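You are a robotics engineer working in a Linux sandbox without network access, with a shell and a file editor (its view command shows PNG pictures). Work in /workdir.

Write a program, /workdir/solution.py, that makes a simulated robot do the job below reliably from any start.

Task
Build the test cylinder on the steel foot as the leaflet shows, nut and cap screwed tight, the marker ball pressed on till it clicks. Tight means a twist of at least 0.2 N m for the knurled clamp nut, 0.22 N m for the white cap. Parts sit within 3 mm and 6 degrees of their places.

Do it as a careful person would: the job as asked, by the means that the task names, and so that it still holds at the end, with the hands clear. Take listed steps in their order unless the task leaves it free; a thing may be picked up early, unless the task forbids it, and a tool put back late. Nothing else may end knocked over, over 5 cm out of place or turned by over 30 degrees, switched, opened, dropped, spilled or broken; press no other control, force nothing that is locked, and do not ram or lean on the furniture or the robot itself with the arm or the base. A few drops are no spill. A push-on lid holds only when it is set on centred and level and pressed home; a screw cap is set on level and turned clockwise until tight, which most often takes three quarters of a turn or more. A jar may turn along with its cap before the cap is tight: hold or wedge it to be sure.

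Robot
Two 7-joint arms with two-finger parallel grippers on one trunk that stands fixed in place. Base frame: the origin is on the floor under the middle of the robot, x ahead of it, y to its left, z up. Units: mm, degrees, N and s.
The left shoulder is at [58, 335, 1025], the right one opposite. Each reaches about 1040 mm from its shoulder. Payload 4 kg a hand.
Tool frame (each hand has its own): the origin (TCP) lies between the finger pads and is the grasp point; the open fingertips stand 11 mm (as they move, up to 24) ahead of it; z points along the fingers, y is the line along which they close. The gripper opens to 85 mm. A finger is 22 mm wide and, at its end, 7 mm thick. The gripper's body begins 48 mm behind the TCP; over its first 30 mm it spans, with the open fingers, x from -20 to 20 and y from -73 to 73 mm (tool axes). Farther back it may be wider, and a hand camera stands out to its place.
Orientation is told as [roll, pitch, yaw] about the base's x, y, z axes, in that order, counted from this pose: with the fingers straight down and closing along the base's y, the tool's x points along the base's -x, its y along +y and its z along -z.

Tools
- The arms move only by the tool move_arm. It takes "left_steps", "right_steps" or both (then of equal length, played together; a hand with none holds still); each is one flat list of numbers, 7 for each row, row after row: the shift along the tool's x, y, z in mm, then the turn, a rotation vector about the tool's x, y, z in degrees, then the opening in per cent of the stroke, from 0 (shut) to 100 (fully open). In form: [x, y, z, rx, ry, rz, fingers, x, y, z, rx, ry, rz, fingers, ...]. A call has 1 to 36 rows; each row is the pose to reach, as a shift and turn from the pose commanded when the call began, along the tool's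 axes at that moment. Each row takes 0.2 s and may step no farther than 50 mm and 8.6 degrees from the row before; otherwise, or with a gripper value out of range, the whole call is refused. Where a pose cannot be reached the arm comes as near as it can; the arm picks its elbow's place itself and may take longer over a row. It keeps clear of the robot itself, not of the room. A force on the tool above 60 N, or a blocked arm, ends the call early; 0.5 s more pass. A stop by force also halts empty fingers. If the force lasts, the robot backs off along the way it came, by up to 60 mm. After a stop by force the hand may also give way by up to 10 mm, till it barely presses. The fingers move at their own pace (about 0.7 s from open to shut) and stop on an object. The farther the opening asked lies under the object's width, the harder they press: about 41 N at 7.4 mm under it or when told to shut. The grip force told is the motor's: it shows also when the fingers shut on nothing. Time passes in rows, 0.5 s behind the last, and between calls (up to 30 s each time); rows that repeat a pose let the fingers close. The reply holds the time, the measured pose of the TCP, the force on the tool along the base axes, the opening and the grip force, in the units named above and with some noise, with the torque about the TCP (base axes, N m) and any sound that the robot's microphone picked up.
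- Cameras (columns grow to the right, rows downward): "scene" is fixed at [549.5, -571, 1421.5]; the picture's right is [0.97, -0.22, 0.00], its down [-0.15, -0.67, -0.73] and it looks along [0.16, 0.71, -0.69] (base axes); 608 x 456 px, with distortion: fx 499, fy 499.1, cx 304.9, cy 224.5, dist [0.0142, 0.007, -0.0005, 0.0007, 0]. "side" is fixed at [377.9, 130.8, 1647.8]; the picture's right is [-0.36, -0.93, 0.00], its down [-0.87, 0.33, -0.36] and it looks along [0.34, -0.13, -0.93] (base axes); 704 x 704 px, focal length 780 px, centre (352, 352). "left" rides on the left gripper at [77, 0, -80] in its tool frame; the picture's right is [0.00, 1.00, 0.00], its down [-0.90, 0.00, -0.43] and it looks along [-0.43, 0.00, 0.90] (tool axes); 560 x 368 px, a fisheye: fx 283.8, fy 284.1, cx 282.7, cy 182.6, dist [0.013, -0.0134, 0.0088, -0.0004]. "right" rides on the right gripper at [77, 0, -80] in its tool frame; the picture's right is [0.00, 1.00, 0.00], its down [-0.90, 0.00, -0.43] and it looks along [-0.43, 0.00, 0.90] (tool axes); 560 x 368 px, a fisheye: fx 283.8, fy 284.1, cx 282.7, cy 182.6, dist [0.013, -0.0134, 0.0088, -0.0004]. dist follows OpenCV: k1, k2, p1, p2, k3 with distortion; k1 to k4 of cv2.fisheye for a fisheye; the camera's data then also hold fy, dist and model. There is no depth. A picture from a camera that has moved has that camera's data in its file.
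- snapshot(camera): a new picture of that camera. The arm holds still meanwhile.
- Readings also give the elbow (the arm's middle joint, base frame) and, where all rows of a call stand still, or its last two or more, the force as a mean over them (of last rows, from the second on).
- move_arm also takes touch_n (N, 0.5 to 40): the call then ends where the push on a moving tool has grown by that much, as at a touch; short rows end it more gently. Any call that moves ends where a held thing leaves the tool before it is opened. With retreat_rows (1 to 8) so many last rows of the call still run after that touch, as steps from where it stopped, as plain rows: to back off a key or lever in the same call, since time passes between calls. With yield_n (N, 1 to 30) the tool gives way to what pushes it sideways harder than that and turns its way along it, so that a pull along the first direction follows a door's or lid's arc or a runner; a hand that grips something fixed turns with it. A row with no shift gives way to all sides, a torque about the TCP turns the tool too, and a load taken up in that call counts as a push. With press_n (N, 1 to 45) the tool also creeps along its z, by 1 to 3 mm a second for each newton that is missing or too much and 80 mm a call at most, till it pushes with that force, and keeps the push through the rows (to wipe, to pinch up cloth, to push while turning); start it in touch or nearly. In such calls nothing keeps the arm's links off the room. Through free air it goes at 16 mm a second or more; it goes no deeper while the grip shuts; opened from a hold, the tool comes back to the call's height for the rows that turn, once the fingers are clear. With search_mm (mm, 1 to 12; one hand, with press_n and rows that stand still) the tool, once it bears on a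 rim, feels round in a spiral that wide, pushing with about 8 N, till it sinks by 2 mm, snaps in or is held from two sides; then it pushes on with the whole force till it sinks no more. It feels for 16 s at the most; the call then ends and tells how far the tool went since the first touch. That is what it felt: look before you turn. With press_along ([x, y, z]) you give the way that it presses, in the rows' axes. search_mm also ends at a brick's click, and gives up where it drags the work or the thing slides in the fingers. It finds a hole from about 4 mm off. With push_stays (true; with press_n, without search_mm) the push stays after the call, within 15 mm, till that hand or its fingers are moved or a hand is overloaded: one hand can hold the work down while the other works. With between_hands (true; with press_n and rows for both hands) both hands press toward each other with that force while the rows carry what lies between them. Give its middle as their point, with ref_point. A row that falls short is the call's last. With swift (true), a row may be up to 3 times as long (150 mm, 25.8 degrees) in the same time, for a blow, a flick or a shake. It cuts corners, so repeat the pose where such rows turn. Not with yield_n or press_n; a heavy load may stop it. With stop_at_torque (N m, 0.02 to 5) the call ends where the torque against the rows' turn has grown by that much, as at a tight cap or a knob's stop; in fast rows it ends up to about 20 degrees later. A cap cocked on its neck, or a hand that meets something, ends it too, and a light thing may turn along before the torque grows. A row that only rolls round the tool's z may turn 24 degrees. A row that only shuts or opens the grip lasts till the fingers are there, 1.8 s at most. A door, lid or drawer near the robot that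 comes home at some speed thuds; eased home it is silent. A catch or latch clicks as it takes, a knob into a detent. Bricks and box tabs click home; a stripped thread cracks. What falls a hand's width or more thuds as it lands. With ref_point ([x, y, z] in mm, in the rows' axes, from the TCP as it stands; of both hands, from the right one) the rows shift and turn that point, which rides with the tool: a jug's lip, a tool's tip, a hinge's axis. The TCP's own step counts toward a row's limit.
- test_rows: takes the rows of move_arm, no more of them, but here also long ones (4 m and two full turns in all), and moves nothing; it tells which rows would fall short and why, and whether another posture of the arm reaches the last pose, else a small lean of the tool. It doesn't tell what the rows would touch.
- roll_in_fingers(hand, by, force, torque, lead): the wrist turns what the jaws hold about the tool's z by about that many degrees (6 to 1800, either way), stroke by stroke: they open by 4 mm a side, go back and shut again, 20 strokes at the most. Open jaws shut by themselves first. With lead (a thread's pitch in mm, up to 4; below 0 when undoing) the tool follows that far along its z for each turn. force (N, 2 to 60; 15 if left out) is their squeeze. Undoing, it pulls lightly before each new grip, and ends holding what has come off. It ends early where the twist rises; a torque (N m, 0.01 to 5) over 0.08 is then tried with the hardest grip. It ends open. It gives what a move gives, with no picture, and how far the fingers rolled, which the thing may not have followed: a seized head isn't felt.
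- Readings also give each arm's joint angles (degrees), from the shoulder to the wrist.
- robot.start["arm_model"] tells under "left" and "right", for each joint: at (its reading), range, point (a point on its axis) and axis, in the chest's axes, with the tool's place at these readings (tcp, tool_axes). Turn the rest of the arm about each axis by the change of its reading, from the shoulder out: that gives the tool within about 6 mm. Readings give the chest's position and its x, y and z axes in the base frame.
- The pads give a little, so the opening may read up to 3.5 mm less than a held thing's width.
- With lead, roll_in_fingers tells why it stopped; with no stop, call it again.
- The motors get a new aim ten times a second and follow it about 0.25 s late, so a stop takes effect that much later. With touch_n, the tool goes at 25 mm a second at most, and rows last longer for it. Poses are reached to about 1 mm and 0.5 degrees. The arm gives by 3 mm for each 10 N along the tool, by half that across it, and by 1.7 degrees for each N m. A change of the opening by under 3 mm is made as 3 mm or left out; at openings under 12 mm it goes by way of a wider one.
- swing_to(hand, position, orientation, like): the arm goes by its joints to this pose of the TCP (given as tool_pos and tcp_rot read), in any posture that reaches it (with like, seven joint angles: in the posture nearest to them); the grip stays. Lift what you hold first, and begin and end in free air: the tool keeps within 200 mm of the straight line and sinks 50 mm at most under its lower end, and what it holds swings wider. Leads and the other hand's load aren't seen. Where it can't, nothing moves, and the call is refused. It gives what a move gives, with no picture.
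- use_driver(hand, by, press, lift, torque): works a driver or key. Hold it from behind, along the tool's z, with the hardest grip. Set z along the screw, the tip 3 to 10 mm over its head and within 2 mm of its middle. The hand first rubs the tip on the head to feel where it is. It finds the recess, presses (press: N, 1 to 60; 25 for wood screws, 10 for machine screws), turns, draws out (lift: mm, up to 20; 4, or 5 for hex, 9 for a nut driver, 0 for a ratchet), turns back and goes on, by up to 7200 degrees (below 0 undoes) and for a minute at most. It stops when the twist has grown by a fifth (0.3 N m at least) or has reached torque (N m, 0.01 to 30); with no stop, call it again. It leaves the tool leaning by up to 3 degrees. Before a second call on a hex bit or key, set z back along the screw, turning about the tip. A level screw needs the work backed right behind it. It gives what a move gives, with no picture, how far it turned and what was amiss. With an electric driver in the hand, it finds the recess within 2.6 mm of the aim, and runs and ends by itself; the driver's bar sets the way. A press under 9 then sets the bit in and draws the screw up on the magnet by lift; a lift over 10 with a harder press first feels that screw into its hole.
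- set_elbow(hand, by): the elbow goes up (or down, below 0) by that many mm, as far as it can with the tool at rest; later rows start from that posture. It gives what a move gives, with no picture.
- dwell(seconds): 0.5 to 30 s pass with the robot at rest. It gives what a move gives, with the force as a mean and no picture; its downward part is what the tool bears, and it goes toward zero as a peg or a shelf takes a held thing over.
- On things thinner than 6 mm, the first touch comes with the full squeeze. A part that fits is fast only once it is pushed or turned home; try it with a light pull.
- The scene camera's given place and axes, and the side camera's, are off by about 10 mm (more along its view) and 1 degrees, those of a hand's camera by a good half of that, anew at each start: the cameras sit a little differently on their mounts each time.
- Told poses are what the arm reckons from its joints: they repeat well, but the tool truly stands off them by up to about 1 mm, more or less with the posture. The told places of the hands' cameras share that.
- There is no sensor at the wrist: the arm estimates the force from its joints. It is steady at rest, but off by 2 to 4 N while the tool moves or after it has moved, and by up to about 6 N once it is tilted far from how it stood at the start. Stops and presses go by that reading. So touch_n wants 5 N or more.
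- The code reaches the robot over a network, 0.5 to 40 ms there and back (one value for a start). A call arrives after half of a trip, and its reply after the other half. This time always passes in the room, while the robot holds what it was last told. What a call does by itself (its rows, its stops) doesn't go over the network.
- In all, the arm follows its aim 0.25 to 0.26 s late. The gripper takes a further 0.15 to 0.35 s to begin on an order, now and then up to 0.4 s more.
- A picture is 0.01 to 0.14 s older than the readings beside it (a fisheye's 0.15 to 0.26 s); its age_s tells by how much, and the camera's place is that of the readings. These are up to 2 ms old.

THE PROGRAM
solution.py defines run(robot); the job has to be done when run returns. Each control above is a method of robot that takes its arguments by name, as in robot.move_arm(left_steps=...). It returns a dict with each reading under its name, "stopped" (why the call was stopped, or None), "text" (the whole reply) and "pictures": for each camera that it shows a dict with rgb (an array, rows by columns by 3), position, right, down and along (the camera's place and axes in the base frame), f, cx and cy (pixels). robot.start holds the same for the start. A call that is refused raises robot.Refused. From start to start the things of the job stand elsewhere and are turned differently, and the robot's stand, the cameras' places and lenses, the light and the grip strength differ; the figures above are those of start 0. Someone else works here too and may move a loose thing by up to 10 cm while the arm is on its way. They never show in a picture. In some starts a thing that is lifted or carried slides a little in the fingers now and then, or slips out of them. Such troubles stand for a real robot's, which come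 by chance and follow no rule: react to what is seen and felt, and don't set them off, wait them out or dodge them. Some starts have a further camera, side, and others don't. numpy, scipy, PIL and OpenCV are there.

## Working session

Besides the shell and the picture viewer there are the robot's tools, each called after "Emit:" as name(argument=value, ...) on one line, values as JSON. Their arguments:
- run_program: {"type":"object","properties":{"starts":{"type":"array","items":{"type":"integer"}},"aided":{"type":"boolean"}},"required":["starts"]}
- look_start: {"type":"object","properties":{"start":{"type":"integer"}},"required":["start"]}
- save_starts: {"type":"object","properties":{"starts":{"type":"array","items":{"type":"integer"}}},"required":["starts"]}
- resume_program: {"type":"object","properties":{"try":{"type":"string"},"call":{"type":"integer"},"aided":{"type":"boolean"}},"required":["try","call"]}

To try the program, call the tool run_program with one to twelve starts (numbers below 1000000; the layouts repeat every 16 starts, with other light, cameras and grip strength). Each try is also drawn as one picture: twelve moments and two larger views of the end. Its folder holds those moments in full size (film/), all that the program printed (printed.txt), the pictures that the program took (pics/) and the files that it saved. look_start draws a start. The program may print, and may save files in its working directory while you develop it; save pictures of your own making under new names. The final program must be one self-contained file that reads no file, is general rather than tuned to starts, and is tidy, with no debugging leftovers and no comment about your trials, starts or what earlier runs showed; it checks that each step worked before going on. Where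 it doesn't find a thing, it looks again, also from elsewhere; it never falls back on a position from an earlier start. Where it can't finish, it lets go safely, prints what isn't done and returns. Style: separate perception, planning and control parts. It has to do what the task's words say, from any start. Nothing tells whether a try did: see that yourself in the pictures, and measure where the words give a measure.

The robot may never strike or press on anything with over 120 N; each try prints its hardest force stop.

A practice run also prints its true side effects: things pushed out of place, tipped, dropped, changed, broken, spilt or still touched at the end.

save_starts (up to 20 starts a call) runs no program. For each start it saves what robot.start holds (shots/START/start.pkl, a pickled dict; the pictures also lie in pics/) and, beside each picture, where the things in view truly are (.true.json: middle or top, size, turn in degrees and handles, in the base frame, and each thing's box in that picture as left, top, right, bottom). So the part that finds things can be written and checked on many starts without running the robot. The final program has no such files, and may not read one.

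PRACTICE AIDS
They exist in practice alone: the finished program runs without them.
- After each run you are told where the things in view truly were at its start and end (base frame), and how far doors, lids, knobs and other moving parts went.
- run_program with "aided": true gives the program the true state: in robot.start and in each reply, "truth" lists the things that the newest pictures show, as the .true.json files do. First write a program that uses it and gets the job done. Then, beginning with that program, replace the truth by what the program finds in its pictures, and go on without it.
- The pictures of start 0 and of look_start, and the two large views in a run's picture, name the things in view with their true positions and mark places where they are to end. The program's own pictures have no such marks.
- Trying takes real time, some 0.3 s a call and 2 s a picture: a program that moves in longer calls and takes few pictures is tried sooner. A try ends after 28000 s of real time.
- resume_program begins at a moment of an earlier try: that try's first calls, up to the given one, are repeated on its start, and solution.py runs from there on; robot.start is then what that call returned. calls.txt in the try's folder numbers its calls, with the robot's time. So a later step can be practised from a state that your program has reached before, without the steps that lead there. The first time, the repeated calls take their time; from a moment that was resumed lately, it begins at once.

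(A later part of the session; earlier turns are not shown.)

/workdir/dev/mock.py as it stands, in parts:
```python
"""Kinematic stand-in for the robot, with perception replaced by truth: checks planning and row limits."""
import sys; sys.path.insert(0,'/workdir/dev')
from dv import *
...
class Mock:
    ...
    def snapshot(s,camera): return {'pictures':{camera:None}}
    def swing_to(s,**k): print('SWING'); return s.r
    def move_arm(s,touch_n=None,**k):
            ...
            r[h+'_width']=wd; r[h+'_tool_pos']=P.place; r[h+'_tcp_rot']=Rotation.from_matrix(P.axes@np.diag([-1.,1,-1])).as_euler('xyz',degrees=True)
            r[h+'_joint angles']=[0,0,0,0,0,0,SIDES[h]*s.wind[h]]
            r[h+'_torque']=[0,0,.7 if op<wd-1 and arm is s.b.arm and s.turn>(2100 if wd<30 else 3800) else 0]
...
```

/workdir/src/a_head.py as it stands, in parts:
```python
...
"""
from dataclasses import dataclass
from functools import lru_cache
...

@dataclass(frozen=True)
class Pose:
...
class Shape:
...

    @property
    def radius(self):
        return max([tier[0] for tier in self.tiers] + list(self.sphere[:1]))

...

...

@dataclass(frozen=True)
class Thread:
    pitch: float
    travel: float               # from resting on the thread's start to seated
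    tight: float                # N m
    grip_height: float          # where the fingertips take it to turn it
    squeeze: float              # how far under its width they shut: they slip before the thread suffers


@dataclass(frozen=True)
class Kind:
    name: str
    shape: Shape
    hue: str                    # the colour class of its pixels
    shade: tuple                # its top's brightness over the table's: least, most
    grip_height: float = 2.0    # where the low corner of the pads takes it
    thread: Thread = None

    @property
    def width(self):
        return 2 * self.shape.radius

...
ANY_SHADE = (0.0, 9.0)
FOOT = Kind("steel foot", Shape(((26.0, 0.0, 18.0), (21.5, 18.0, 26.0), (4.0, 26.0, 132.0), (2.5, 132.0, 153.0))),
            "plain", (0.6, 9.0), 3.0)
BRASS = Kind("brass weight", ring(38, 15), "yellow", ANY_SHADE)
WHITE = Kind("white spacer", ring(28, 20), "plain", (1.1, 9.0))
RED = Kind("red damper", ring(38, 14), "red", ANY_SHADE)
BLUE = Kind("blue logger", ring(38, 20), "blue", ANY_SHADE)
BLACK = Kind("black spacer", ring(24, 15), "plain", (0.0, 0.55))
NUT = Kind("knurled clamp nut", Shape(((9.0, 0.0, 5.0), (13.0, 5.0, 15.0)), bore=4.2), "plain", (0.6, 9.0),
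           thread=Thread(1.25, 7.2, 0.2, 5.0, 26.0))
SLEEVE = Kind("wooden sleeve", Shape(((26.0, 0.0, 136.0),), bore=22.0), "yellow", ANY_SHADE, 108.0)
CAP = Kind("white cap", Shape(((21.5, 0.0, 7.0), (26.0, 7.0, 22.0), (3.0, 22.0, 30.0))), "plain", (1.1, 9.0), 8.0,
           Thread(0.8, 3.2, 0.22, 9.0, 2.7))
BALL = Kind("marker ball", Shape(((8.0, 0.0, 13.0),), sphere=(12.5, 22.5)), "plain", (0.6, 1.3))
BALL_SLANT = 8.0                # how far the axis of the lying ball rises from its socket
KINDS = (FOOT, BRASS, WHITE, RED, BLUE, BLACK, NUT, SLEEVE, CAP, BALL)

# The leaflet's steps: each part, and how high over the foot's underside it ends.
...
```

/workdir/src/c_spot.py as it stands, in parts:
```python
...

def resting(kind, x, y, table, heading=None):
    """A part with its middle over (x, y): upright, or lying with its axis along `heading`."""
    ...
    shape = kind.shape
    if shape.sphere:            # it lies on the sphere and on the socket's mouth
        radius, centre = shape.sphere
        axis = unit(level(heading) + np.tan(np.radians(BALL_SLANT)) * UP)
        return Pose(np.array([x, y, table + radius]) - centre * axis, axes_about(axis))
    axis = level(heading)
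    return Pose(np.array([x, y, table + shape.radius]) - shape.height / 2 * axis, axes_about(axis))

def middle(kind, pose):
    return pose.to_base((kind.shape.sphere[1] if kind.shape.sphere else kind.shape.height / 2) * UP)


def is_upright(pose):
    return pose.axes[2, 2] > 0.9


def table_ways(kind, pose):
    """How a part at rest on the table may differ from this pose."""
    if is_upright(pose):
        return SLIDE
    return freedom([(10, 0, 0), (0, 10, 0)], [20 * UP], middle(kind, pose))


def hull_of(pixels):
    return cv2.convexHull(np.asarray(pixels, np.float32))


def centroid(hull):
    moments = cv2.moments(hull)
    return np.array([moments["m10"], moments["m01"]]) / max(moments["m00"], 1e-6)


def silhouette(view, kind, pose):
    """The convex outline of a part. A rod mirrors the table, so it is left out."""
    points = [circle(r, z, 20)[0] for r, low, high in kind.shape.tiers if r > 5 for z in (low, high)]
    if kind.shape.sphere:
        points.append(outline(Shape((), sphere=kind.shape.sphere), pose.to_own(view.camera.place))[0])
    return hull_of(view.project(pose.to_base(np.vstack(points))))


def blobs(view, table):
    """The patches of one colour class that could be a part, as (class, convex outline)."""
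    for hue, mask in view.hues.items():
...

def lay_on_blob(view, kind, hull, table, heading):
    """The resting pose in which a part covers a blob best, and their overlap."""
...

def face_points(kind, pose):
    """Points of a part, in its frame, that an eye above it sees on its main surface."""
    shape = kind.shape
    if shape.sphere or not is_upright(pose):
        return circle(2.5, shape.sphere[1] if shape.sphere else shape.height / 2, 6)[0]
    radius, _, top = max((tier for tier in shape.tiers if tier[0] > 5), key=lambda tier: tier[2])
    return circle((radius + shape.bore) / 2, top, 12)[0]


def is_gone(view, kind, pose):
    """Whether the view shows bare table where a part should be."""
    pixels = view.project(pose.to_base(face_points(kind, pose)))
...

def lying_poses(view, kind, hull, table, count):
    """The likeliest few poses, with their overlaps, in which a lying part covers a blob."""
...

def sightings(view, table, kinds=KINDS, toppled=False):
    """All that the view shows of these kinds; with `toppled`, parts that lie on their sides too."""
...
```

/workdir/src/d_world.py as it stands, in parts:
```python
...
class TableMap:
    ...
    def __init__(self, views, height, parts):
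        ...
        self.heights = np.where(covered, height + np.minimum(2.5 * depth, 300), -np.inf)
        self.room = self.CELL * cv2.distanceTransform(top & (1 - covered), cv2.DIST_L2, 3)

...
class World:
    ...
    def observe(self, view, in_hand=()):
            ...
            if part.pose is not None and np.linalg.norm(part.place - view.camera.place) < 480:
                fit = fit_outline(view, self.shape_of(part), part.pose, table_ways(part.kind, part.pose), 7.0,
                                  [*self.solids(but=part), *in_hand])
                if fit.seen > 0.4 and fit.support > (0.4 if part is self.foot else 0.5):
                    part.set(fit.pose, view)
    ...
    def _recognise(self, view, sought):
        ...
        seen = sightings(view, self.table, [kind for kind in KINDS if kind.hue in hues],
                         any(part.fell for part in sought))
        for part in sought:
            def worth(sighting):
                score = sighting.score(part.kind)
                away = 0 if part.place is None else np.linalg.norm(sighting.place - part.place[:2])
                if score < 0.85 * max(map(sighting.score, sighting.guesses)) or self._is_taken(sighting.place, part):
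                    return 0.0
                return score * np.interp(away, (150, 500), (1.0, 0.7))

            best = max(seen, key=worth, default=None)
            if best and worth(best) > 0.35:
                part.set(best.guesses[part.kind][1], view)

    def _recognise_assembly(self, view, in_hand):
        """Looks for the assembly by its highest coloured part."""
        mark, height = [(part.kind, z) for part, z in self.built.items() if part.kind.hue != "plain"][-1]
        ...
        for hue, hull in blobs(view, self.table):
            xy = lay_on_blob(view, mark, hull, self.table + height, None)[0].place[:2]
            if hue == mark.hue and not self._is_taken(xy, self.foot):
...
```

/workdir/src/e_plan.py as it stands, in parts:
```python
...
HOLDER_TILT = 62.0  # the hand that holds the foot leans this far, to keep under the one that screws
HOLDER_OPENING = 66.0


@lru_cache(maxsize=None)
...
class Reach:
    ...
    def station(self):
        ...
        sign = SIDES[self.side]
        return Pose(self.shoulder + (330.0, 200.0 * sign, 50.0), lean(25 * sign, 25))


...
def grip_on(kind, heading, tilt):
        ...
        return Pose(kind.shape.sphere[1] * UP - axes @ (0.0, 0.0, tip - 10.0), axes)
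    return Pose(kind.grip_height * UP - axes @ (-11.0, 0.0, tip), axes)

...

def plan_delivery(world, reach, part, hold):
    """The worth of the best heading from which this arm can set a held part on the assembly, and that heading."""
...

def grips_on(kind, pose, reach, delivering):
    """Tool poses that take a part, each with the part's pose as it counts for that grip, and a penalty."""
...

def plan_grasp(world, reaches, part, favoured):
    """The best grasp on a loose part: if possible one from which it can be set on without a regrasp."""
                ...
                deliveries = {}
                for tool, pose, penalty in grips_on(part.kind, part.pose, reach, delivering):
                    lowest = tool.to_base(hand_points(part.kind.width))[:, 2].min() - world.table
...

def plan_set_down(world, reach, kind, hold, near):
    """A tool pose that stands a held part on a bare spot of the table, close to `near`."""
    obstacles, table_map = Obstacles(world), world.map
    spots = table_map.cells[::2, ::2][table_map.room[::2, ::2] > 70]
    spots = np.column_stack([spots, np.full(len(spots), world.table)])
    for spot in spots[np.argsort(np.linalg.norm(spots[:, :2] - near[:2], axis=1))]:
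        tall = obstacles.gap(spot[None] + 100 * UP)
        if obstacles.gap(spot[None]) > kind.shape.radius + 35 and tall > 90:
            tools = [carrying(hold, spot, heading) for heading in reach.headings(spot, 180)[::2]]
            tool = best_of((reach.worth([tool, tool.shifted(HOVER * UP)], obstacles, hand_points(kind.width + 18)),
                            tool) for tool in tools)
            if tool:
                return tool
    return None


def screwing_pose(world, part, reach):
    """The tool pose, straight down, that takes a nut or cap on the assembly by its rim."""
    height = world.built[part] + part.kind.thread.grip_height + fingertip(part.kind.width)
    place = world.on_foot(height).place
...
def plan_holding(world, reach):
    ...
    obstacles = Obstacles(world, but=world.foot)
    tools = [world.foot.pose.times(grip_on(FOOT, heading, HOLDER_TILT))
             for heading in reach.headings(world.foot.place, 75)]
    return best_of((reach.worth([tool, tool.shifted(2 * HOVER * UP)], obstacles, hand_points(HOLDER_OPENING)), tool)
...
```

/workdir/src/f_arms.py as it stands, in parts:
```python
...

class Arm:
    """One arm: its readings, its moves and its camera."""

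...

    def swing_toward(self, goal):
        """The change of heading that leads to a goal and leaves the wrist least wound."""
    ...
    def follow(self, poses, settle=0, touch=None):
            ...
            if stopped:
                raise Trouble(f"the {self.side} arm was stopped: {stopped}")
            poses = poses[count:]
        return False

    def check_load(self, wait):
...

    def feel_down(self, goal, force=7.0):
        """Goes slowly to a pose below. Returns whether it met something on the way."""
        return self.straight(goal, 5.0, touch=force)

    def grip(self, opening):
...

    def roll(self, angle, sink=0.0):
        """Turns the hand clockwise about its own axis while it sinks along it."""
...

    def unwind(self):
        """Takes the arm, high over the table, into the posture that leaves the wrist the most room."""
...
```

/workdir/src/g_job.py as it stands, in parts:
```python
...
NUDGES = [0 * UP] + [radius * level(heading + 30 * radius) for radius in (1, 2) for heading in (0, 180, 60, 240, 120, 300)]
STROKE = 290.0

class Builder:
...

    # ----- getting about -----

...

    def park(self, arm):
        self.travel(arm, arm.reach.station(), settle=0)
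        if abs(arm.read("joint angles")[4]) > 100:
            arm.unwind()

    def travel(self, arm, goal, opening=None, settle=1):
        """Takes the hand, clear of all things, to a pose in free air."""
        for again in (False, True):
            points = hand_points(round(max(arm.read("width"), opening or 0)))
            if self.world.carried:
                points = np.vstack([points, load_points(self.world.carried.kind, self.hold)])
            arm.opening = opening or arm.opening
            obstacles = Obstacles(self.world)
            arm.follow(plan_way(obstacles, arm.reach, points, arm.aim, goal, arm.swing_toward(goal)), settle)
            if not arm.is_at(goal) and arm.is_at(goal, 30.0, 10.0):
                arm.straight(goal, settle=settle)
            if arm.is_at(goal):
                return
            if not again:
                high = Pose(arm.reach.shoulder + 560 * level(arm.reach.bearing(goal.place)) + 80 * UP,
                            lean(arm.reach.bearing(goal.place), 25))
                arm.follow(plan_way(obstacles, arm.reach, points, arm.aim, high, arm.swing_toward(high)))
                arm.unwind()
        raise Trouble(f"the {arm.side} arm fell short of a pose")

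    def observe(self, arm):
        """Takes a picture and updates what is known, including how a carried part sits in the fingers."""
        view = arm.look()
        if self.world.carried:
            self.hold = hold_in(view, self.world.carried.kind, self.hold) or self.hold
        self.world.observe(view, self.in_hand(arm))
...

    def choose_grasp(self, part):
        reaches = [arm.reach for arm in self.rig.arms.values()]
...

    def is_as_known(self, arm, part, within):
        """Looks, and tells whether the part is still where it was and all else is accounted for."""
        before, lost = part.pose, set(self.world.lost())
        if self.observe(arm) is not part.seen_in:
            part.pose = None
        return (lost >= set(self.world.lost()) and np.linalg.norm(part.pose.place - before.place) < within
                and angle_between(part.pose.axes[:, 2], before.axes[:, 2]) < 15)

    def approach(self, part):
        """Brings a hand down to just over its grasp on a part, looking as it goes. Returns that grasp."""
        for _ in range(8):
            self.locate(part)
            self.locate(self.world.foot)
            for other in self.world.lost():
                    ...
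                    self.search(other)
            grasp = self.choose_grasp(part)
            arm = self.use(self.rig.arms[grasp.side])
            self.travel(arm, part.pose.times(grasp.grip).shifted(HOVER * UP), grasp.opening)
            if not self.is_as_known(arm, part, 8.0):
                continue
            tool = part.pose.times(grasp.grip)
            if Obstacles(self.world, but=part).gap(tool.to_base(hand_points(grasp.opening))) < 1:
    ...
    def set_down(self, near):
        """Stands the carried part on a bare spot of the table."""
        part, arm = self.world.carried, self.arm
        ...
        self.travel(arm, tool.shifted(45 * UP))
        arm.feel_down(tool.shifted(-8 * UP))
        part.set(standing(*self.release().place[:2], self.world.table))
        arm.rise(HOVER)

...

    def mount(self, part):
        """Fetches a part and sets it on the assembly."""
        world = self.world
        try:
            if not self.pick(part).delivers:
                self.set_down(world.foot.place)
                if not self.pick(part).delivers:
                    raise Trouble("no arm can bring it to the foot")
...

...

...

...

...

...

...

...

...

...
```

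```bash
cd /workdir; cp -r src /tmp/src_010; cat > /tmp/ed.py <<'EOF'
def ed(f,*pairs):
    p='/workdir/src/'+f; s=open(p).read()
    for a,b in zip(pairs[::2],pairs[1::2]):
        assert s.count(a)==1,(s.count(a),a); s=s.replace(a,b)
    open(p,'w').write(s)
def sub(f,start,end,new):
    p='/workdir/src/'+f; s=open(p).read(); assert s.count(start)==1,(s.count(start),start); i=s.index(start); j=s.index(end,i+len(start)) if end else len(s)
    open(p,'w').write(s[:i]+new+s[j:])
EOF
cp /tmp/ed.py dev/ed.py; python3 - <<'EOF'
import sys; sys.path.insert(0,'/workdir/dev')
from ed import *
sub('a_head.py','class Thread:','    @property\n    def width','''class Thread:
    pitch: float
    travel: float               # from resting on the thread's start to seated
    grip_height: float          # where the fingertips take it to turn it
    twist: float                # the N m that the wrist has to feel
    overrun: tuple              # how far the hand turns on after that: with a weak grip, with a strong one


@dataclass(frozen=True)
class Kind:
    name: str
    shape: Shape
    hue: str                    # the colour class of its pixels
    shade: tuple                # its top's brightness over the table's: least, most
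    grip_height: float = 2.0    # where the low corner of the pads takes it
    stances: tuple = (90, 0)    # how its axis rises when it is at rest: as laid out, and after a fall
    support: float = 0.5        # the share of its outline that shows as edges, at least
    thread: Thread = None

''')
sub('a_head.py','FOOT = Kind','KINDS = ','''FOOT = Kind("steel foot", Shape(((26.0, 0.0, 18.0), (21.5, 18.0, 26.0), (4.0, 26.0, 132.0), (2.5, 132.0, 153.0))),
            "plain", (0.6, 9.0), grip_height=3.0, stances=(90,), support=0.4)
BRASS = Kind("brass weight", ring(38, 15), "yellow", ANY_SHADE)
WHITE = Kind("white spacer", ring(28, 20), "plain", (1.1, 9.0))
RED = Kind("red damper", ring(38, 14), "red", ANY_SHADE)
BLUE = Kind("blue logger", ring(38, 20), "blue", ANY_SHADE)
BLACK = Kind("black spacer", ring(24, 15), "plain", (0.0, 0.55))
# The fingers slip on the nut long before its thread suffers, and it gains a little while they do.
NUT = Kind("knurled clamp nut", Shape(((9.0, 0.0, 5.0), (13.0, 5.0, 15.0)), bore=4.2), "plain", (0.6, 9.0),
           stances=(90, 0, 39, -90), thread=Thread(1.25, 7.3, 5.0, twist=0.21, overrun=(1300, 200)))
SLEEVE = Kind("wooden sleeve", Shape(((26.0, 0.0, 136.0),), bore=22.0), "yellow", ANY_SHADE, grip_height=108.0)
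CAP = Kind("white cap", Shape(((21.5, 0.0, 7.0), (26.0, 7.0, 22.0), (3.0, 22.0, 30.0))), "plain", (1.1, 9.0),
           grip_height=8.0, stances=(90, 0, -71), thread=Thread(0.8, 3.2, 9.0, twist=0.3, overrun=(20, 20)))
BALL = Kind("marker ball", Shape(((8.0, 0.0, 13.0),), sphere=(12.5, 22.5)), "plain", (0.6, 1.3),
            stances=(8, 90), support=0.35)
''')
sub('c_spot.py','def resting(','def hull_of','''def middle(kind, pose):
    return pose.to_base((kind.shape.sphere[1] if kind.shape.sphere else kind.shape.height / 2) * UP)


def resting(kind, x, y, table, rise=90, heading=0.0):
    """A part at rest with its middle over (x, y). Its axis rises by `rise` toward `heading`."""
    shape, c, s = kind.shape, np.cos(np.radians(rise)), np.sin(np.radians(rise))
    depths = [radius * c - z * s for radius, low, high in shape.tiers for z in (low, high)]
    depths += [shape.sphere[0] - shape.sphere[1] * s] if shape.sphere else []
    pose = Pose(np.array([x, y, table + max(depths)]), axes_about(c * level(heading) + s * UP))
    return pose.shifted((pose.place - middle(kind, pose)) * (1, 1, 0))


def settled(kind, pose, table):
    """The resting pose that is nearest to a pose."""
    axis = pose.axes[:, 2]
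    rise = min(kind.stances, key=lambda stance: abs(90 - stance - angle_between(axis, UP)))
    return resting(kind, *middle(kind, pose)[:2], table, rise, heading_of(axis))


def is_upright(pose):
    return pose.axes[2, 2] > 0.9


def is_plumb(pose):
    return abs(pose.axes[2, 2]) > 0.99


def table_ways(kind, pose):
    """How a part at rest on the table may differ from this pose."""
    return SLIDE if is_plumb(pose) else freedom([(10, 0, 0), (0, 10, 0)], [20 * UP], middle(kind, pose))


''')
sub('c_spot.py','def lay_on_blob(','    areas = ','''def lay_on_blob(view, kind, hull, table, rise=90, heading=0.0):
    """The resting pose in which a part covers a blob best, and their overlap."""
    pose = resting(kind, 0, 0, table, rise, heading)
    height = min(middle(kind, pose)[2], table + 13) if kind is FOOT else middle(kind, pose)[2]
    aim = view.on_level(centroid(hull), height)
    pose = pose.shifted(aim * (1, 1, 0))
    for _ in range(2):
        pose = pose.shifted(aim - view.on_level(centroid(silhouette(view, kind, pose)), height))
    model = silhouette(view, kind, pose)
''')
sub('c_spot.py','def face_points(','def is_gone','''def face_points(kind, pose):
    """Points of a part, in its frame, that an eye above it sees on its main surface."""
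    shape, upward = kind.shape, pose.axes[2, 2]
    if shape.sphere or abs(upward) < 0.9:
        return circle(2.5, shape.sphere[1] if shape.sphere else shape.height / 2, 6)[0]
    faces = [(radius, z) for radius, low, high in shape.tiers if radius > 5 for z in (low, high)]
    radius, z = max(faces, key=lambda face: upward * face[1])
    return circle((radius + shape.bore) / 2, z, 12)[0]


''')
ed('c_spot.py','''    if shape.sphere:
        marked = shade_at(view, pose, circle(2, 3.0, 6)[0]) < 0.55
    elif is_upright(pose):
        marked = not shape.bore or shade_at(view, pose, circle(1, shape.height, 4)[0]) < 0.8 * shade
''','''    if shape.sphere:
        marked = is_plumb(pose) or shade_at(view, pose, circle(2, 3.0, 6)[0]) < 0.55
    elif is_plumb(pose):
        marked = not shape.bore or shade_at(view, pose, circle(1, shape.height * is_upright(pose), 4)[0]) < 0.8 * shade
''')
sub('c_spot.py','def lying_poses(','@dataclass','''def likely_poses(view, kind, hull, table, rise):
    """The likeliest few poses, with their overlaps, in which a part in this stance covers a blob."""
    def worth(heading):
        pose, overlap = lay_on_blob(view, kind, hull, table, rise, heading)
        return overlap * looks_right(view, kind, pose)

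    if abs(rise) == 90:
        return [lay_on_blob(view, kind, hull, table, rise)]
    best = sorted(range(0, 180 if kind.reversible else 360, 30), key=worth)[-1 if kind is BALL else -4:]
    for step in (10, 4):
        best = [max((heading - step, heading, heading + step), key=worth) for heading in best]
    return [lay_on_blob(view, kind, hull, table, rise, heading) for heading in best]


''')
sub('c_spot.py','def sightings(','                fit = fit_outline','''def sightings(view, table, kinds=KINDS, fallen=()):
    """All that the view shows of these kinds; the `fallen` ones may rest in any of their stances."""
    found = []
    for hue, hull in blobs(view, table):
        guesses = {}
        for kind in (k for k in kinds if k.hue == hue):
            if lay_on_blob(view, kind, hull, table)[1] < (0.15 if kind in fallen else 0.3):
                continue
            stances = kind.stances if kind in fallen else kind.stances[:1]
            for pose, overlap in (laid for rise in stances for laid in likely_poses(view, kind, hull, table, rise)):
''')
ed('d_world.py','''        self.room = self.CELL''','''        self.bare = cv2.erode(bare, np.ones((3, 3), np.uint8))
        self.room = self.CELL''',
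'''                if fit.seen > 0.4 and fit.support > (0.4 if part is self.foot else 0.5):''','''                if fit.seen > 0.4 and fit.support > part.kind.support:''',
'''                         any(part.fell for part in sought))''','''                         [part.kind for part in sought if part.fell])''',
'''                away = 0 if part.place is None else np.linalg.norm(sighting.place - part.place[:2])
                if score < 0.85 * max(map(sighting.score, sighting.guesses)) or self._is_taken(sighting.place, part):
                    return 0.0
                return score * np.interp(away, (150, 500), (1.0, 0.7))
''','''                if score < 0.85 * max(map(sighting.score, sighting.guesses)) or self._is_taken(sighting.place, part):
                    return 0.0
                if part.place is None:
                    apart = min((np.linalg.norm(sighting.place - other.place[:2]) for other in self.parts
                                 if other.place is not None), default=0.0)
                    return score * np.interp(apart, (200, 400), (1.0, 0.5))
                away = np.linalg.norm(sighting.place - part.place[:2])
                is_foreign = not self.map.at(self.map.bare, sighting.place)
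                return 0.0 if is_foreign else score * np.interp(away, (150, 500), (1.0, 0.7))
''',
"self.table + height, None)[0]","self.table + height)[0]")

ed('e_plan.py','''        return Pose(self.shoulder + (330.0, 200.0 * sign, 50.0), lean(25 * sign, 25))
''','''        return Pose(self.shoulder + 490 * level(35 * sign) - 25 * UP, lean(35 * sign, 10))

    def aloft(self, place):
        """A pose on the way to `place` that is high enough for the arm to change its posture."""
        return Pose(self.shoulder + 570 * level(self.bearing(place)) + 105 * UP, lean(self.bearing(place), 25))
''',
'''axes @ (-11.0, 0.0, tip), axes)''','''axes @ (-11.0 * np.sign(tilt), 0.0, tip), axes)''',
'''HOLDER_OPENING = 66.0
''','''HOLDER_OPENING = 66.0
HOLDER_DEPTH = 6.0  # and its pads reach this far past the foot's axis
''',
'''    tools = [world.foot.pose.times(grip_on(FOOT, heading, HOLDER_TILT))
''','''    tools = [world.foot.pose.times(grip_on(FOOT, heading, HOLDER_TILT)).shifted(HOLDER_DEPTH * level(heading))
''')
sub('e_plan.py','def grips_on(','def plan_grasp(','''def grips_on(kind, pose, reach, table, delivering):
    """Tool poses that take a part, each with the part's pose as it counts for that grip, and a penalty."""
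    if is_upright(pose):
        for tilt in (45, 54, 62) if delivering else (45, 62, 20, -25):
            for heading in reach.headings(pose.place, 90 if tilt > 40 else 180):
                yield pose.times(grip_on(kind, heading, tilt)), pose, abs(tilt - 45) / 1.5
    elif pose.axes[2, 2] > -0.5:
        flipped = pose.times(Pose(kind.shape.height * UP, np.diag([1.0, -1.0, -1.0])))
        for end_up in (pose, flipped) if kind.reversible else (pose,):
            for tilt in (90 - kind.stances[0], 68, 55) if kind is BALL else (62, 50):
                yield end_up.times(grip_on(kind, heading_of(-end_up.axes[2]), tilt)), end_up, (90 - tilt) / 2
    elif not delivering:        # it is upside down, and has to be laid on its side first
        toward = heading_of(pose.axes[:, 2])
        for heading in reach.headings(pose.place, 180) if is_plumb(pose) else (toward, toward + 180):
            for tilt in (45, 30, -30, -45):
                tool = standing(*middle(kind, pose)[:2], table).times(grip_on(kind, heading, tilt))
                if any(footings(kind, tool.inverse().times(pose))):
                    yield tool, pose, 0.0


def footings(kind, hold):
    """The ways to lay a held part down, upright first, each as the table's pose in the tool frame."""
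    axis = hold.axes[:, 2]
    aside = unit(np.cross((0.0, 1.0, 0.0), axis))
    on_side = min(kind.stances, key=abs)
    for rise, sign in ((90, 1), (on_side, 1), (on_side, -1)):
        up = np.sin(np.radians(rise)) * axis + sign * np.cos(np.radians(rise)) * aside
        footing = Pose(middle(kind, hold) - middle(kind, resting(kind, 0, 0, 0, rise))[2] * up, axes_about(up))
        if footing.to_own(hand_points(kind.width))[:, 2].min() > -3:
            yield footing


''')
ed('e_plan.py','grips_on(part.kind, part.pose, reach, delivering)','grips_on(part.kind, part.pose, reach, world.table, delivering)')
sub('e_plan.py','def plan_set_down(','def screwing_pose','''def plan_set_down(world, reach, kind, hold, near):
    """A tool pose that lays a held part on a bare spot of the table, close to `near`."""
    obstacles, table_map = Obstacles(world), world.map
    spots = table_map.cells[::2, ::2][table_map.room[::2, ::2] > 70]
    spots = np.column_stack([spots, np.full(len(spots), world.table)])
    spots = spots[np.argsort(np.linalg.norm(spots[:, :2] - near[:2], axis=1))]
    for footing in footings(kind, hold):
        points = np.vstack([hand_points(kind.width + 18), load_points(kind, hold)])
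        for spot in spots:
            if obstacles.gap(spot[None]) > kind.shape.radius + 35 and obstacles.gap(spot[None] + 100 * UP) > 110:
                tools = [carrying(footing, spot, heading) for heading in reach.headings(spot, 180)[::2]]
                tool = best_of((reach.worth([tool, tool.shifted(HOVER * UP)], obstacles, points), tool)
                               for tool in tools)
                if tool:
                    return tool
    return None


''')

ed('f_arms.py','''class Arm:
''','''class FellShort(Trouble):
    """An arm couldn't reach a pose."""


class Arm:
''',
'''    def swing_toward(self, goal):''','''    def is_twisted(self, limit):
        """Whether the upper arm leans back, or a joint that rolls a link stands beyond a limit."""
        joints = self.read("joint angles")
        return joints[1] < -25 or max(map(abs, joints[::2])) > limit

    def swing_toward(self, goal):''',
'''                raise Trouble(f"the {self.side} arm was stopped: {stopped}")
            poses = poses[count:]''','''                raise Trouble(f"the {self.side} arm was stopped: {stopped}")
            if not self.is_at(poses[count - 1], 4.0 if "out of reach" in self.rig.reply["text"] else 25.0, 6.0):
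                raise FellShort(f"the {self.side} arm fell short of a pose")
            poses = poses[count:]''',
'''    def feel_down(self, goal, force=7.0):
        """Goes slowly to a pose below. Returns whether it met something on the way."""
        return self.straight(goal, 5.0, touch=force)
''','''    def feel_down(self, goal, force=7.0):
        """Goes slowly to a pose below. Returns whether it met something on the way."""
        return self.straight(goal, 5.0 if force < 10 else 3.0, touch=force)
''')
sub('f_arms.py','    def roll(self','    def unwind','''    def roll(self, angle, sink=0.0, step=24.0):
        """Turns the hand clockwise about its own axis while it sinks along it."""
        count = int(abs(angle) / step) + 1
        shares = np.arange(1, count + 1) / count
        stopped = self.rig.move({self: [[0, 0, sink * s, 0, 0, angle * s, self.opening / 0.85] for s in shares]})
        goal = self.aim.times(Pose(sink * UP, turn(angle * UP)))
        self.aim = goal if not stopped and self.is_at(goal, 6.0, 8.0) else self.pose
        if stopped and "left the tool" not in stopped:      # fingers that slip round a part report that, too
            raise Trouble(f"the {self.side} arm was stopped: {stopped}")

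    def twist(self, torque, pitch):
        """Screws on, for one turn at most, till the wrist feels this torque. Returns whether it did."""
        self.rig.reply = self.rig.robot.roll_in_fingers(hand=self.side, by=360, torque=torque, lead=pitch)
        self.aim, self.opening = self.pose, self.read("width")
        return "rose to the torque" in (self.rig.reply["stopped"] or "")

''')

sub('g_job.py','STROKE = 290.0','    # ----- getting about','''STROKE = 275.0      # the wrist's longest stroke


class Builder:
    def __init__(self, robot):
        self.rig, self.world = Rig(robot), World()
        self.arm = None         # the arm at work; the other one waits at its station
        self.hold = None        # the carried part's pose in the tool frame
        self.holder = None      # the arm that holds the foot
        self.done = []

    def build(self):
        self.survey()
        for part in self.world.parts[1:]:
            self.persist(part)
            self.done.append(part)

    def persist(self, part):
        """Does a part's step; after a trouble it lets go and takes the step up again."""
        for _ in range(8):
            try:
                self.let_go()
                if part not in self.world.built:
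                    self.mount(part)
                if part.kind.thread:
                    self.tighten(part)
                return
            except Trouble as trouble:
                print(f"{part.kind.name}: {trouble}")
        raise Trouble(f"the {part.kind.name} can't be fitted")

''')
sub('g_job.py','    def park(self','    def observe(','''    def park(self, arm):
        self.travel(arm, arm.reach.station(), settle=0)
        if arm.is_twisted(100):
            arm.unwind()

    def travel(self, arm, goal, opening=None, settle=1):
        """Takes the hand, clear of all things, to a pose in free air; if need be by way of a fresh posture."""
        points = self.outline_of(arm, opening or 0)
        arm.opening = opening or arm.opening

        def go(to, rest):
            arm.follow(plan_way(Obstacles(self.world), arm.reach, points, arm.aim, to, arm.swing_toward(to)), rest)

        with suppress(FellShort):
            go(goal, settle)
            if arm.is_at(goal) and not arm.is_twisted(160):
                return
        with suppress(FellShort):
            go(arm.reach.aloft(arm.aim.place), 0)
        if arm.pose.place[2] > self.world.table + 330:
            arm.unwind()
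        go(goal, settle)

    def outline_of(self, arm, opening=0):
        """Points on a hand and on what it carries, in the tool frame."""
        points = hand_points(round(max(arm.read("width"), opening)))
        carried = self.world.carried
        return np.vstack([points, load_points(carried.kind, self.hold)]) if carried else points

''')
sub('g_job.py','    def choose_grasp(','    def is_as_known','''    def grasp_on(self, part):
        reaches = [arm.reach for arm in self.rig.arms.values()]
        return plan_grasp(self.world, reaches, part, self.arm and self.arm.side)

    def make_room(self, plan, crowded):
        """Sets aside the loose part, if there is one, without which `plan` finds a way to the crowded part."""
        for part in self.world.loose():
            if part.pose is not None and part is not crowded and np.linalg.norm(part.place - crowded.place) < 250:
                pose, part.pose = part.pose, None
                helps = plan()
                part.pose = pose
                if helps and self.grasp_on(part):
                    self.pick(part)
                    self.set_down(part.place + 100 * unit(part.place - crowded.place))
                    return
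        part_name, crowded.pose = crowded.kind.name, None
        raise Trouble(f"no hand can get at the {part_name}")

''')
ed('g_job.py','''        if self.observe(arm) is not part.seen_in:
            part.pose = None
        return (lost''','''        if self.observe(arm) is not part.seen_in:
            part.pose = None
            return False
        return (lost''',
'''        part_name, crowded.pose = crowded.kind.name, None
        raise Trouble(f"no hand can get at the {part_name}")''','''        crowded.pose = None
        raise Trouble(f"no hand can get at the {crowded.kind.name}")''',
'''        for _ in range(8):
            self.locate(part)
''','''        is_stance_sure = not part.fell
        for _ in range(8):
            self.locate(part)
''',
'''            grasp = self.choose_grasp(part)
''','''            grasp = self.grasp_on(part)
            if grasp is None:
                self.make_room(lambda: self.grasp_on(part), part)
                continue
''',
'''            if not self.is_as_known(arm, part, 8.0):
                continue
''','''            if not is_stance_sure:
                part.pose, is_stance_sure = None, True
                self.observe(arm)
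                continue
            if not self.is_as_known(arm, part, 8.0):
                continue
''',
'''        """Stands the carried part on a bare spot of the table."""''','''        """Lays the carried part on a bare spot of the table."""''',
'''        arm.feel_down(tool.shifted(-8 * UP))
        part.set(standing(*self.release().place[:2], self.world.table))
''','''        arm.feel_down(tool.shifted(-14 * UP))
        part.set(settled(part.kind, self.release(), self.world.table))
        part.fell = not is_upright(part.pose)
''')
sub('g_job.py','    def mount(self','    def line_up','''    def mount(self, part):
        """Fetches a part and sets it on the assembly."""
        world = self.world
        try:
            for _ in range(3):
                if self.pick(part).delivers:
                    break
                self.set_down(world.foot.place)
            else:
                raise Trouble("no arm can bring it to the foot")
            self.lower(part, self.line_up(part))
            self.release()
        except Slipped:
            if self.note_fall() is not part or np.linalg.norm(part.place[:2] - world.foot.place[:2]) > 15:
                raise
            self.arm.grip(part.kind.width + 16)
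        self.clear_assembly(self.arm)
        self.inspect(part, part.rest)

    def note_fall(self):
        """Records that the carried part has fallen from where the hand is, and returns that part."""
        part, self.world.carried = self.world.carried, None
        part.place, part.fell = middle(part.kind, self.arm.pose.times(self.hold)), True
        return part

''')
sub('g_job.py','    def lower(self','    def hold_foot','''    def lower(self, part, heading):
        """Lowers the carried part till it is home. Where it catches, it lifts and tries a little to the side."""
        arm, home = self.arm, self.world.on_foot(part.rest).place
        force, slack = 22.0 if part.kind is BALL else 7.0, 2.5 if part.kind is CAP else 5.0
        for nudge in NUDGES[:4] if part.kind is BALL else NUDGES:
            height = arm.aim.times(self.hold).place[2] - home[2]
            arm.straight(carrying(self.hold, home + nudge + height * UP, heading))
            touched = arm.feel_down(carrying(self.hold, home + nudge - (8 + force) * UP, heading), force)
            short = arm.pose.times(self.hold).place[2] - home[2]
            if "snap" in self.rig.reply["text"] or (touched and short < slack and part.kind is not BALL):
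                return
            if not touched:
                raise Trouble("it met nothing where it should have come to rest")
            if short < 2.5:
                force = 30.0
            arm.rise(5.0)
        raise Trouble("it doesn't go on")

    def clear_assembly(self, arm):
        """Raises a hand till it and its load are over the assembly's top."""
        top = self.world.top() if self.world.carried else max(self.world.top(), self.world.table + 175)
        by = top + 12 - arm.pose.to_base(self.outline_of(arm))[:, 2].min()
        if by > 0:
            arm.rise(by)

    def inspect(self, part, height):
        """Looks at the assembly, if need be from more sides, and raises unless the part sits on it at this height."""
        world, arm, pose, tried = self.world, self.arm, None, []
        world.built[part] = height
        for _ in range(3):
            self.locate(world.foot)
            tool = plan_inspection(world, self.use(arm).reach, facing(arm.aim.axes), tried)
            if tool:
                tried.append(facing(tool.axes))
                self.travel(arm, tool, max(arm.opening, 50.0))
                view = self.observe(arm)
                pose = (world.foot.pose and world.find_on_foot(view, part)) or pose
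                if pose and abs(pose.place[2] - world.table - height) < 4:
                    return
        if pose and height < part.rest:
            world.built[part] = min(pose.place[2] - world.table, part.rest)
            raise Trouble("it isn't screwed home")
        del world.built[part]
        part.pose, part.place, part.fell = pose, world.foot.place, pose is None
        raise Trouble("it sits too high" if pose else "it isn't on the assembly")

    # ----- screwing -----

    def tighten(self, part):
        """Screws the nut or the cap down with one hand while the other holds the foot."""
        world = self.world
        self.locate(world.foot)
        turner = max(self.rig.arms.values(), key=lambda arm: arm.reach.margin(screwing_pose(world, part, arm.reach)))
        self.hold_foot(self.rig.other(turner))
        self.arm = turner
        self.straddle(part)
        self.screw(part)
        self.let_go()
        self.inspect(part, part.seat)

''')
ed('g_job.py','''            self.use(arm)
            tool = plan_holding(world, arm.reach)
            if tool is None:
                raise Trouble("no hand can hold the foot")
            grip = world.foot.pose.inverse().times(tool)
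            self.travel(arm, tool.shifted((world.assembly().height + 20) * UP - 30 * level(facing(tool.axes))), HOLDER_OPENING)
''','''            tool = plan_holding(world, arm.reach)
            if tool is None:
                self.make_room(lambda: plan_holding(world, arm.reach), world.foot)
                continue
            grip, back = world.foot.pose.inverse().times(tool), -level(facing(tool.axes))
            self.travel(self.use(arm), tool.shifted((world.assembly().height + 20) * UP + 36 * back), HOLDER_OPENING)
''',
'''120 * UP - 10 * level(facing(tool.axes))), 25.0)''','''120 * UP + 16 * back), 25.0)''',
'''40 * UP - 10 * level(facing(tool.axes))), 20.0)''','''40 * UP + 16 * back), 20.0)''')
sub('g_job.py','    def screw(self','    # ----- ending','''    def screw(self, part):
        """Runs it down the thread in long strokes, turns till the wrist feels the twist, and then a little more."""
        arm, thread = self.arm, part.kind.thread
        self.stroke(part, 360 * (self.world.built[part] - part.seat) / thread.pitch - 60, 24.0)
        if not any(arm.twist(thread.twist, thread.pitch) for _ in range(3)):
            self.stroke(part, thread.overrun[0], 8.0)
            if not arm.twist(thread.twist, thread.pitch):
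                raise Trouble("it doesn't get tight")
        self.world.built[part] = part.seat
        self.stroke(part, np.interp(self.holder.read("gripper_force"), (25, 40), thread.overrun), 8.0)
        arm.roll(-arm.winding)

    def stroke(self, part, total, step):
        """Turns the part by this angle, in as many strokes as that takes."""
        arm, built = self.arm, self.world.built
        count = int(np.ceil(total / STROKE))
        for _ in range(count):
            arm.roll(-total / count / 2 - arm.winding)
            arm.grip(0.0)
            if abs(arm.read("width") - part.kind.width) > 3:
                raise Trouble("it isn't between the fingers")
            sink = min(part.kind.thread.pitch * total / count / 360, built[part] - part.seat)
            arm.roll(total / count, sink, step)
            built[part] -= sink
            arm.grip(part.kind.width + 9)

''')
sub('g_job.py','    def let_go(self','    def finish','''    def let_go(self):
        """Leaves both hands empty and over the work, and all things standing safely."""
        if self.holder:
            if self.arm is not self.holder:
                self.arm.grip(min(self.arm.read("width") + 9, FULL_OPENING))
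                self.clear_assembly(self.arm)
            arm = self.use(self.holder)
            arm.grip(HOLDER_OPENING)
            self.holder = None
            arm.straight(arm.aim.shifted(30 * UP - 16 * level(facing(arm.aim.axes))), 15.0)
            self.clear_assembly(arm)
        elif self.world.carried:
            try:
                if self.arm.held_width is None:
                    raise Slipped
                self.clear_assembly(self.arm)
                self.set_down(self.world.carried.place)
            except Slipped:
                self.note_fall()

''')
ed('e_plan.py','''def plan_delivery(''','''def plan_inspection(world, reach, heading, tried):
    """The viewpoint that is nearest to a heading and well aside from the headings already tried."""
    return best_of((reach.worth([viewpoint(world, other)]) - abs(wrap(other - heading)) / 5, viewpoint(world, other))
                   for other in reach.headings(world.foot.place, 75)
                   if all(abs(wrap(other - earlier)) > 25 for earlier in tried))


def plan_delivery(''')
ed('a_head.py','from dataclasses import','from contextlib import suppress\nfrom dataclasses import')
EOF
python3 - <<'EOF'
import re
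s=open('/workdir/dev/mock.py').read()
s=s.replace("    def swing_to(","    def roll_in_fingers(s,**k): s.r=dict(s.r); s.r['stopped']='rose to the torque'; s.t+=20; return s.r\n    def swing_to(")
s=s.replace("r[h+'_joint angles']=[0,0,","r[h+'_gripper_force']=35; r[h+'_joint angles']=[0,30,")
open('/workdir/dev/mock.py','w').write(s)
EOF
python3 dev/mock.py 2>&1 | cut -c1-220
```

```text
0 sim 494 calls 247 cpu 3 gap 7 reach 41 wind 128 l45/23 l45/22 r45/24 r45/29 r45/65 r45/20 r45/40 l45/106 l45/33 r0/268 []
1 sim 492 calls 247 cpu 2 gap 7 reach 29 wind 128 r45/32 r45/40 r45/153 r45/85 l45/22 l45/22 l45/20 r45/388 r45/39 l0/64 []
2 sim 530 calls 266 cpu 3 gap 7 reach 13 wind 128 l45/21 l45/22 l45/20 l45/38 l45/10 l45/24 l45/27 l45/35 l45/35 l45/61 l45/61 l45/262 l45/53 l0/200 []
3 sim 488 calls 245 cpu 2 gap 7 reach 19 wind 128 r45/21 r45/19 r45/19 l45/22 l45/24 l45/58 l45/26 l45/44 l45/121 l0/31 []
4 sim 490 calls 246 cpu 2 gap 7 reach 19 wind 128 r45/23 r45/144 r45/14 l45/23 l45/60 r45/74 r45/118 r45/119 r45/28 r0/66 []
5 sim 509 calls 252 cpu 2 gap 7 reach 3 wind 164 r45/21 l45/23 l44/109 l45/45 l44/60 l45/47 l45/31 r45/92 r45/58 r14/198 ['SWING']
6 sim 497 calls 246 cpu 2 gap 7 reach 21 wind 128 l45/21 l45/28 l45/26 l45/22 l45/21 r45/21 r44/20 l45/20 l45/55 l0/158 []
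7 sim 489 calls 246 cpu 2 gap 7 reach 55 wind 128 r45/27 r45/24 r45/30 r45/19 l45/34 r45/102 r45/175 r45/94 r45/134 r0/411 []
8 sim 499 calls 248 cpu 2 gap 7 reach 24 wind 168 r45/25 l45/24 l45/23 l45/20 l45/62 l45/20 l45/145 l45/61 l45/333 r0/24 ['SWING']
9 sim 491 calls 245 cpu 2 gap 7 reach 43 wind 128 l45/28 l45/20 l45/62 l45/27 l45/12 l45/22 l45/42 r45/130 r45/17 r0/239 []
10 sim 484 calls 246 cpu 2 gap 7 reach 16 wind 128 l45/28 l45/25 l45/21 l45/44 l45/28 l45/61 l45/38 l45/13 l45/177 r0/12 []
11 sim 496 calls 247 cpu 2 gap 7 reach -18 wind 131 r45/23 r45/25 r45/108 r45/17 r45/116 r45/49 r45/57 r45/21 l45/177 l14/86 []
12 sim 493 calls 246 cpu 2 gap 7 reach 26 wind 128 l45/24 l45/38 r45/36 r45/21 r45/20 r45/39 r45/31 r45/152 r45/14 l0/58 []
13 sim 506 calls 248 cpu 2 gap 7 reach 14 wind 153 r45/30 r45/45 r45/23 r45/20 l45/76 l45/104 l45/68 r45/166 r45/21 l0/90 []
14 sim 510 calls 248 cpu 2 gap 7 reach 8 wind 128 l45/110 l45/19 l45/25 l45/12 l45/37 l45/21 l45/137 l45/132 l45/87 l0/100 []
15 sim 491 calls 246 cpu 2 gap 7 reach 33 wind 128 r45/52 r45/22 r45/24 r45/21 l45/63 l45/22 r45/27 r45/116 r45/90 r0/252 []
```

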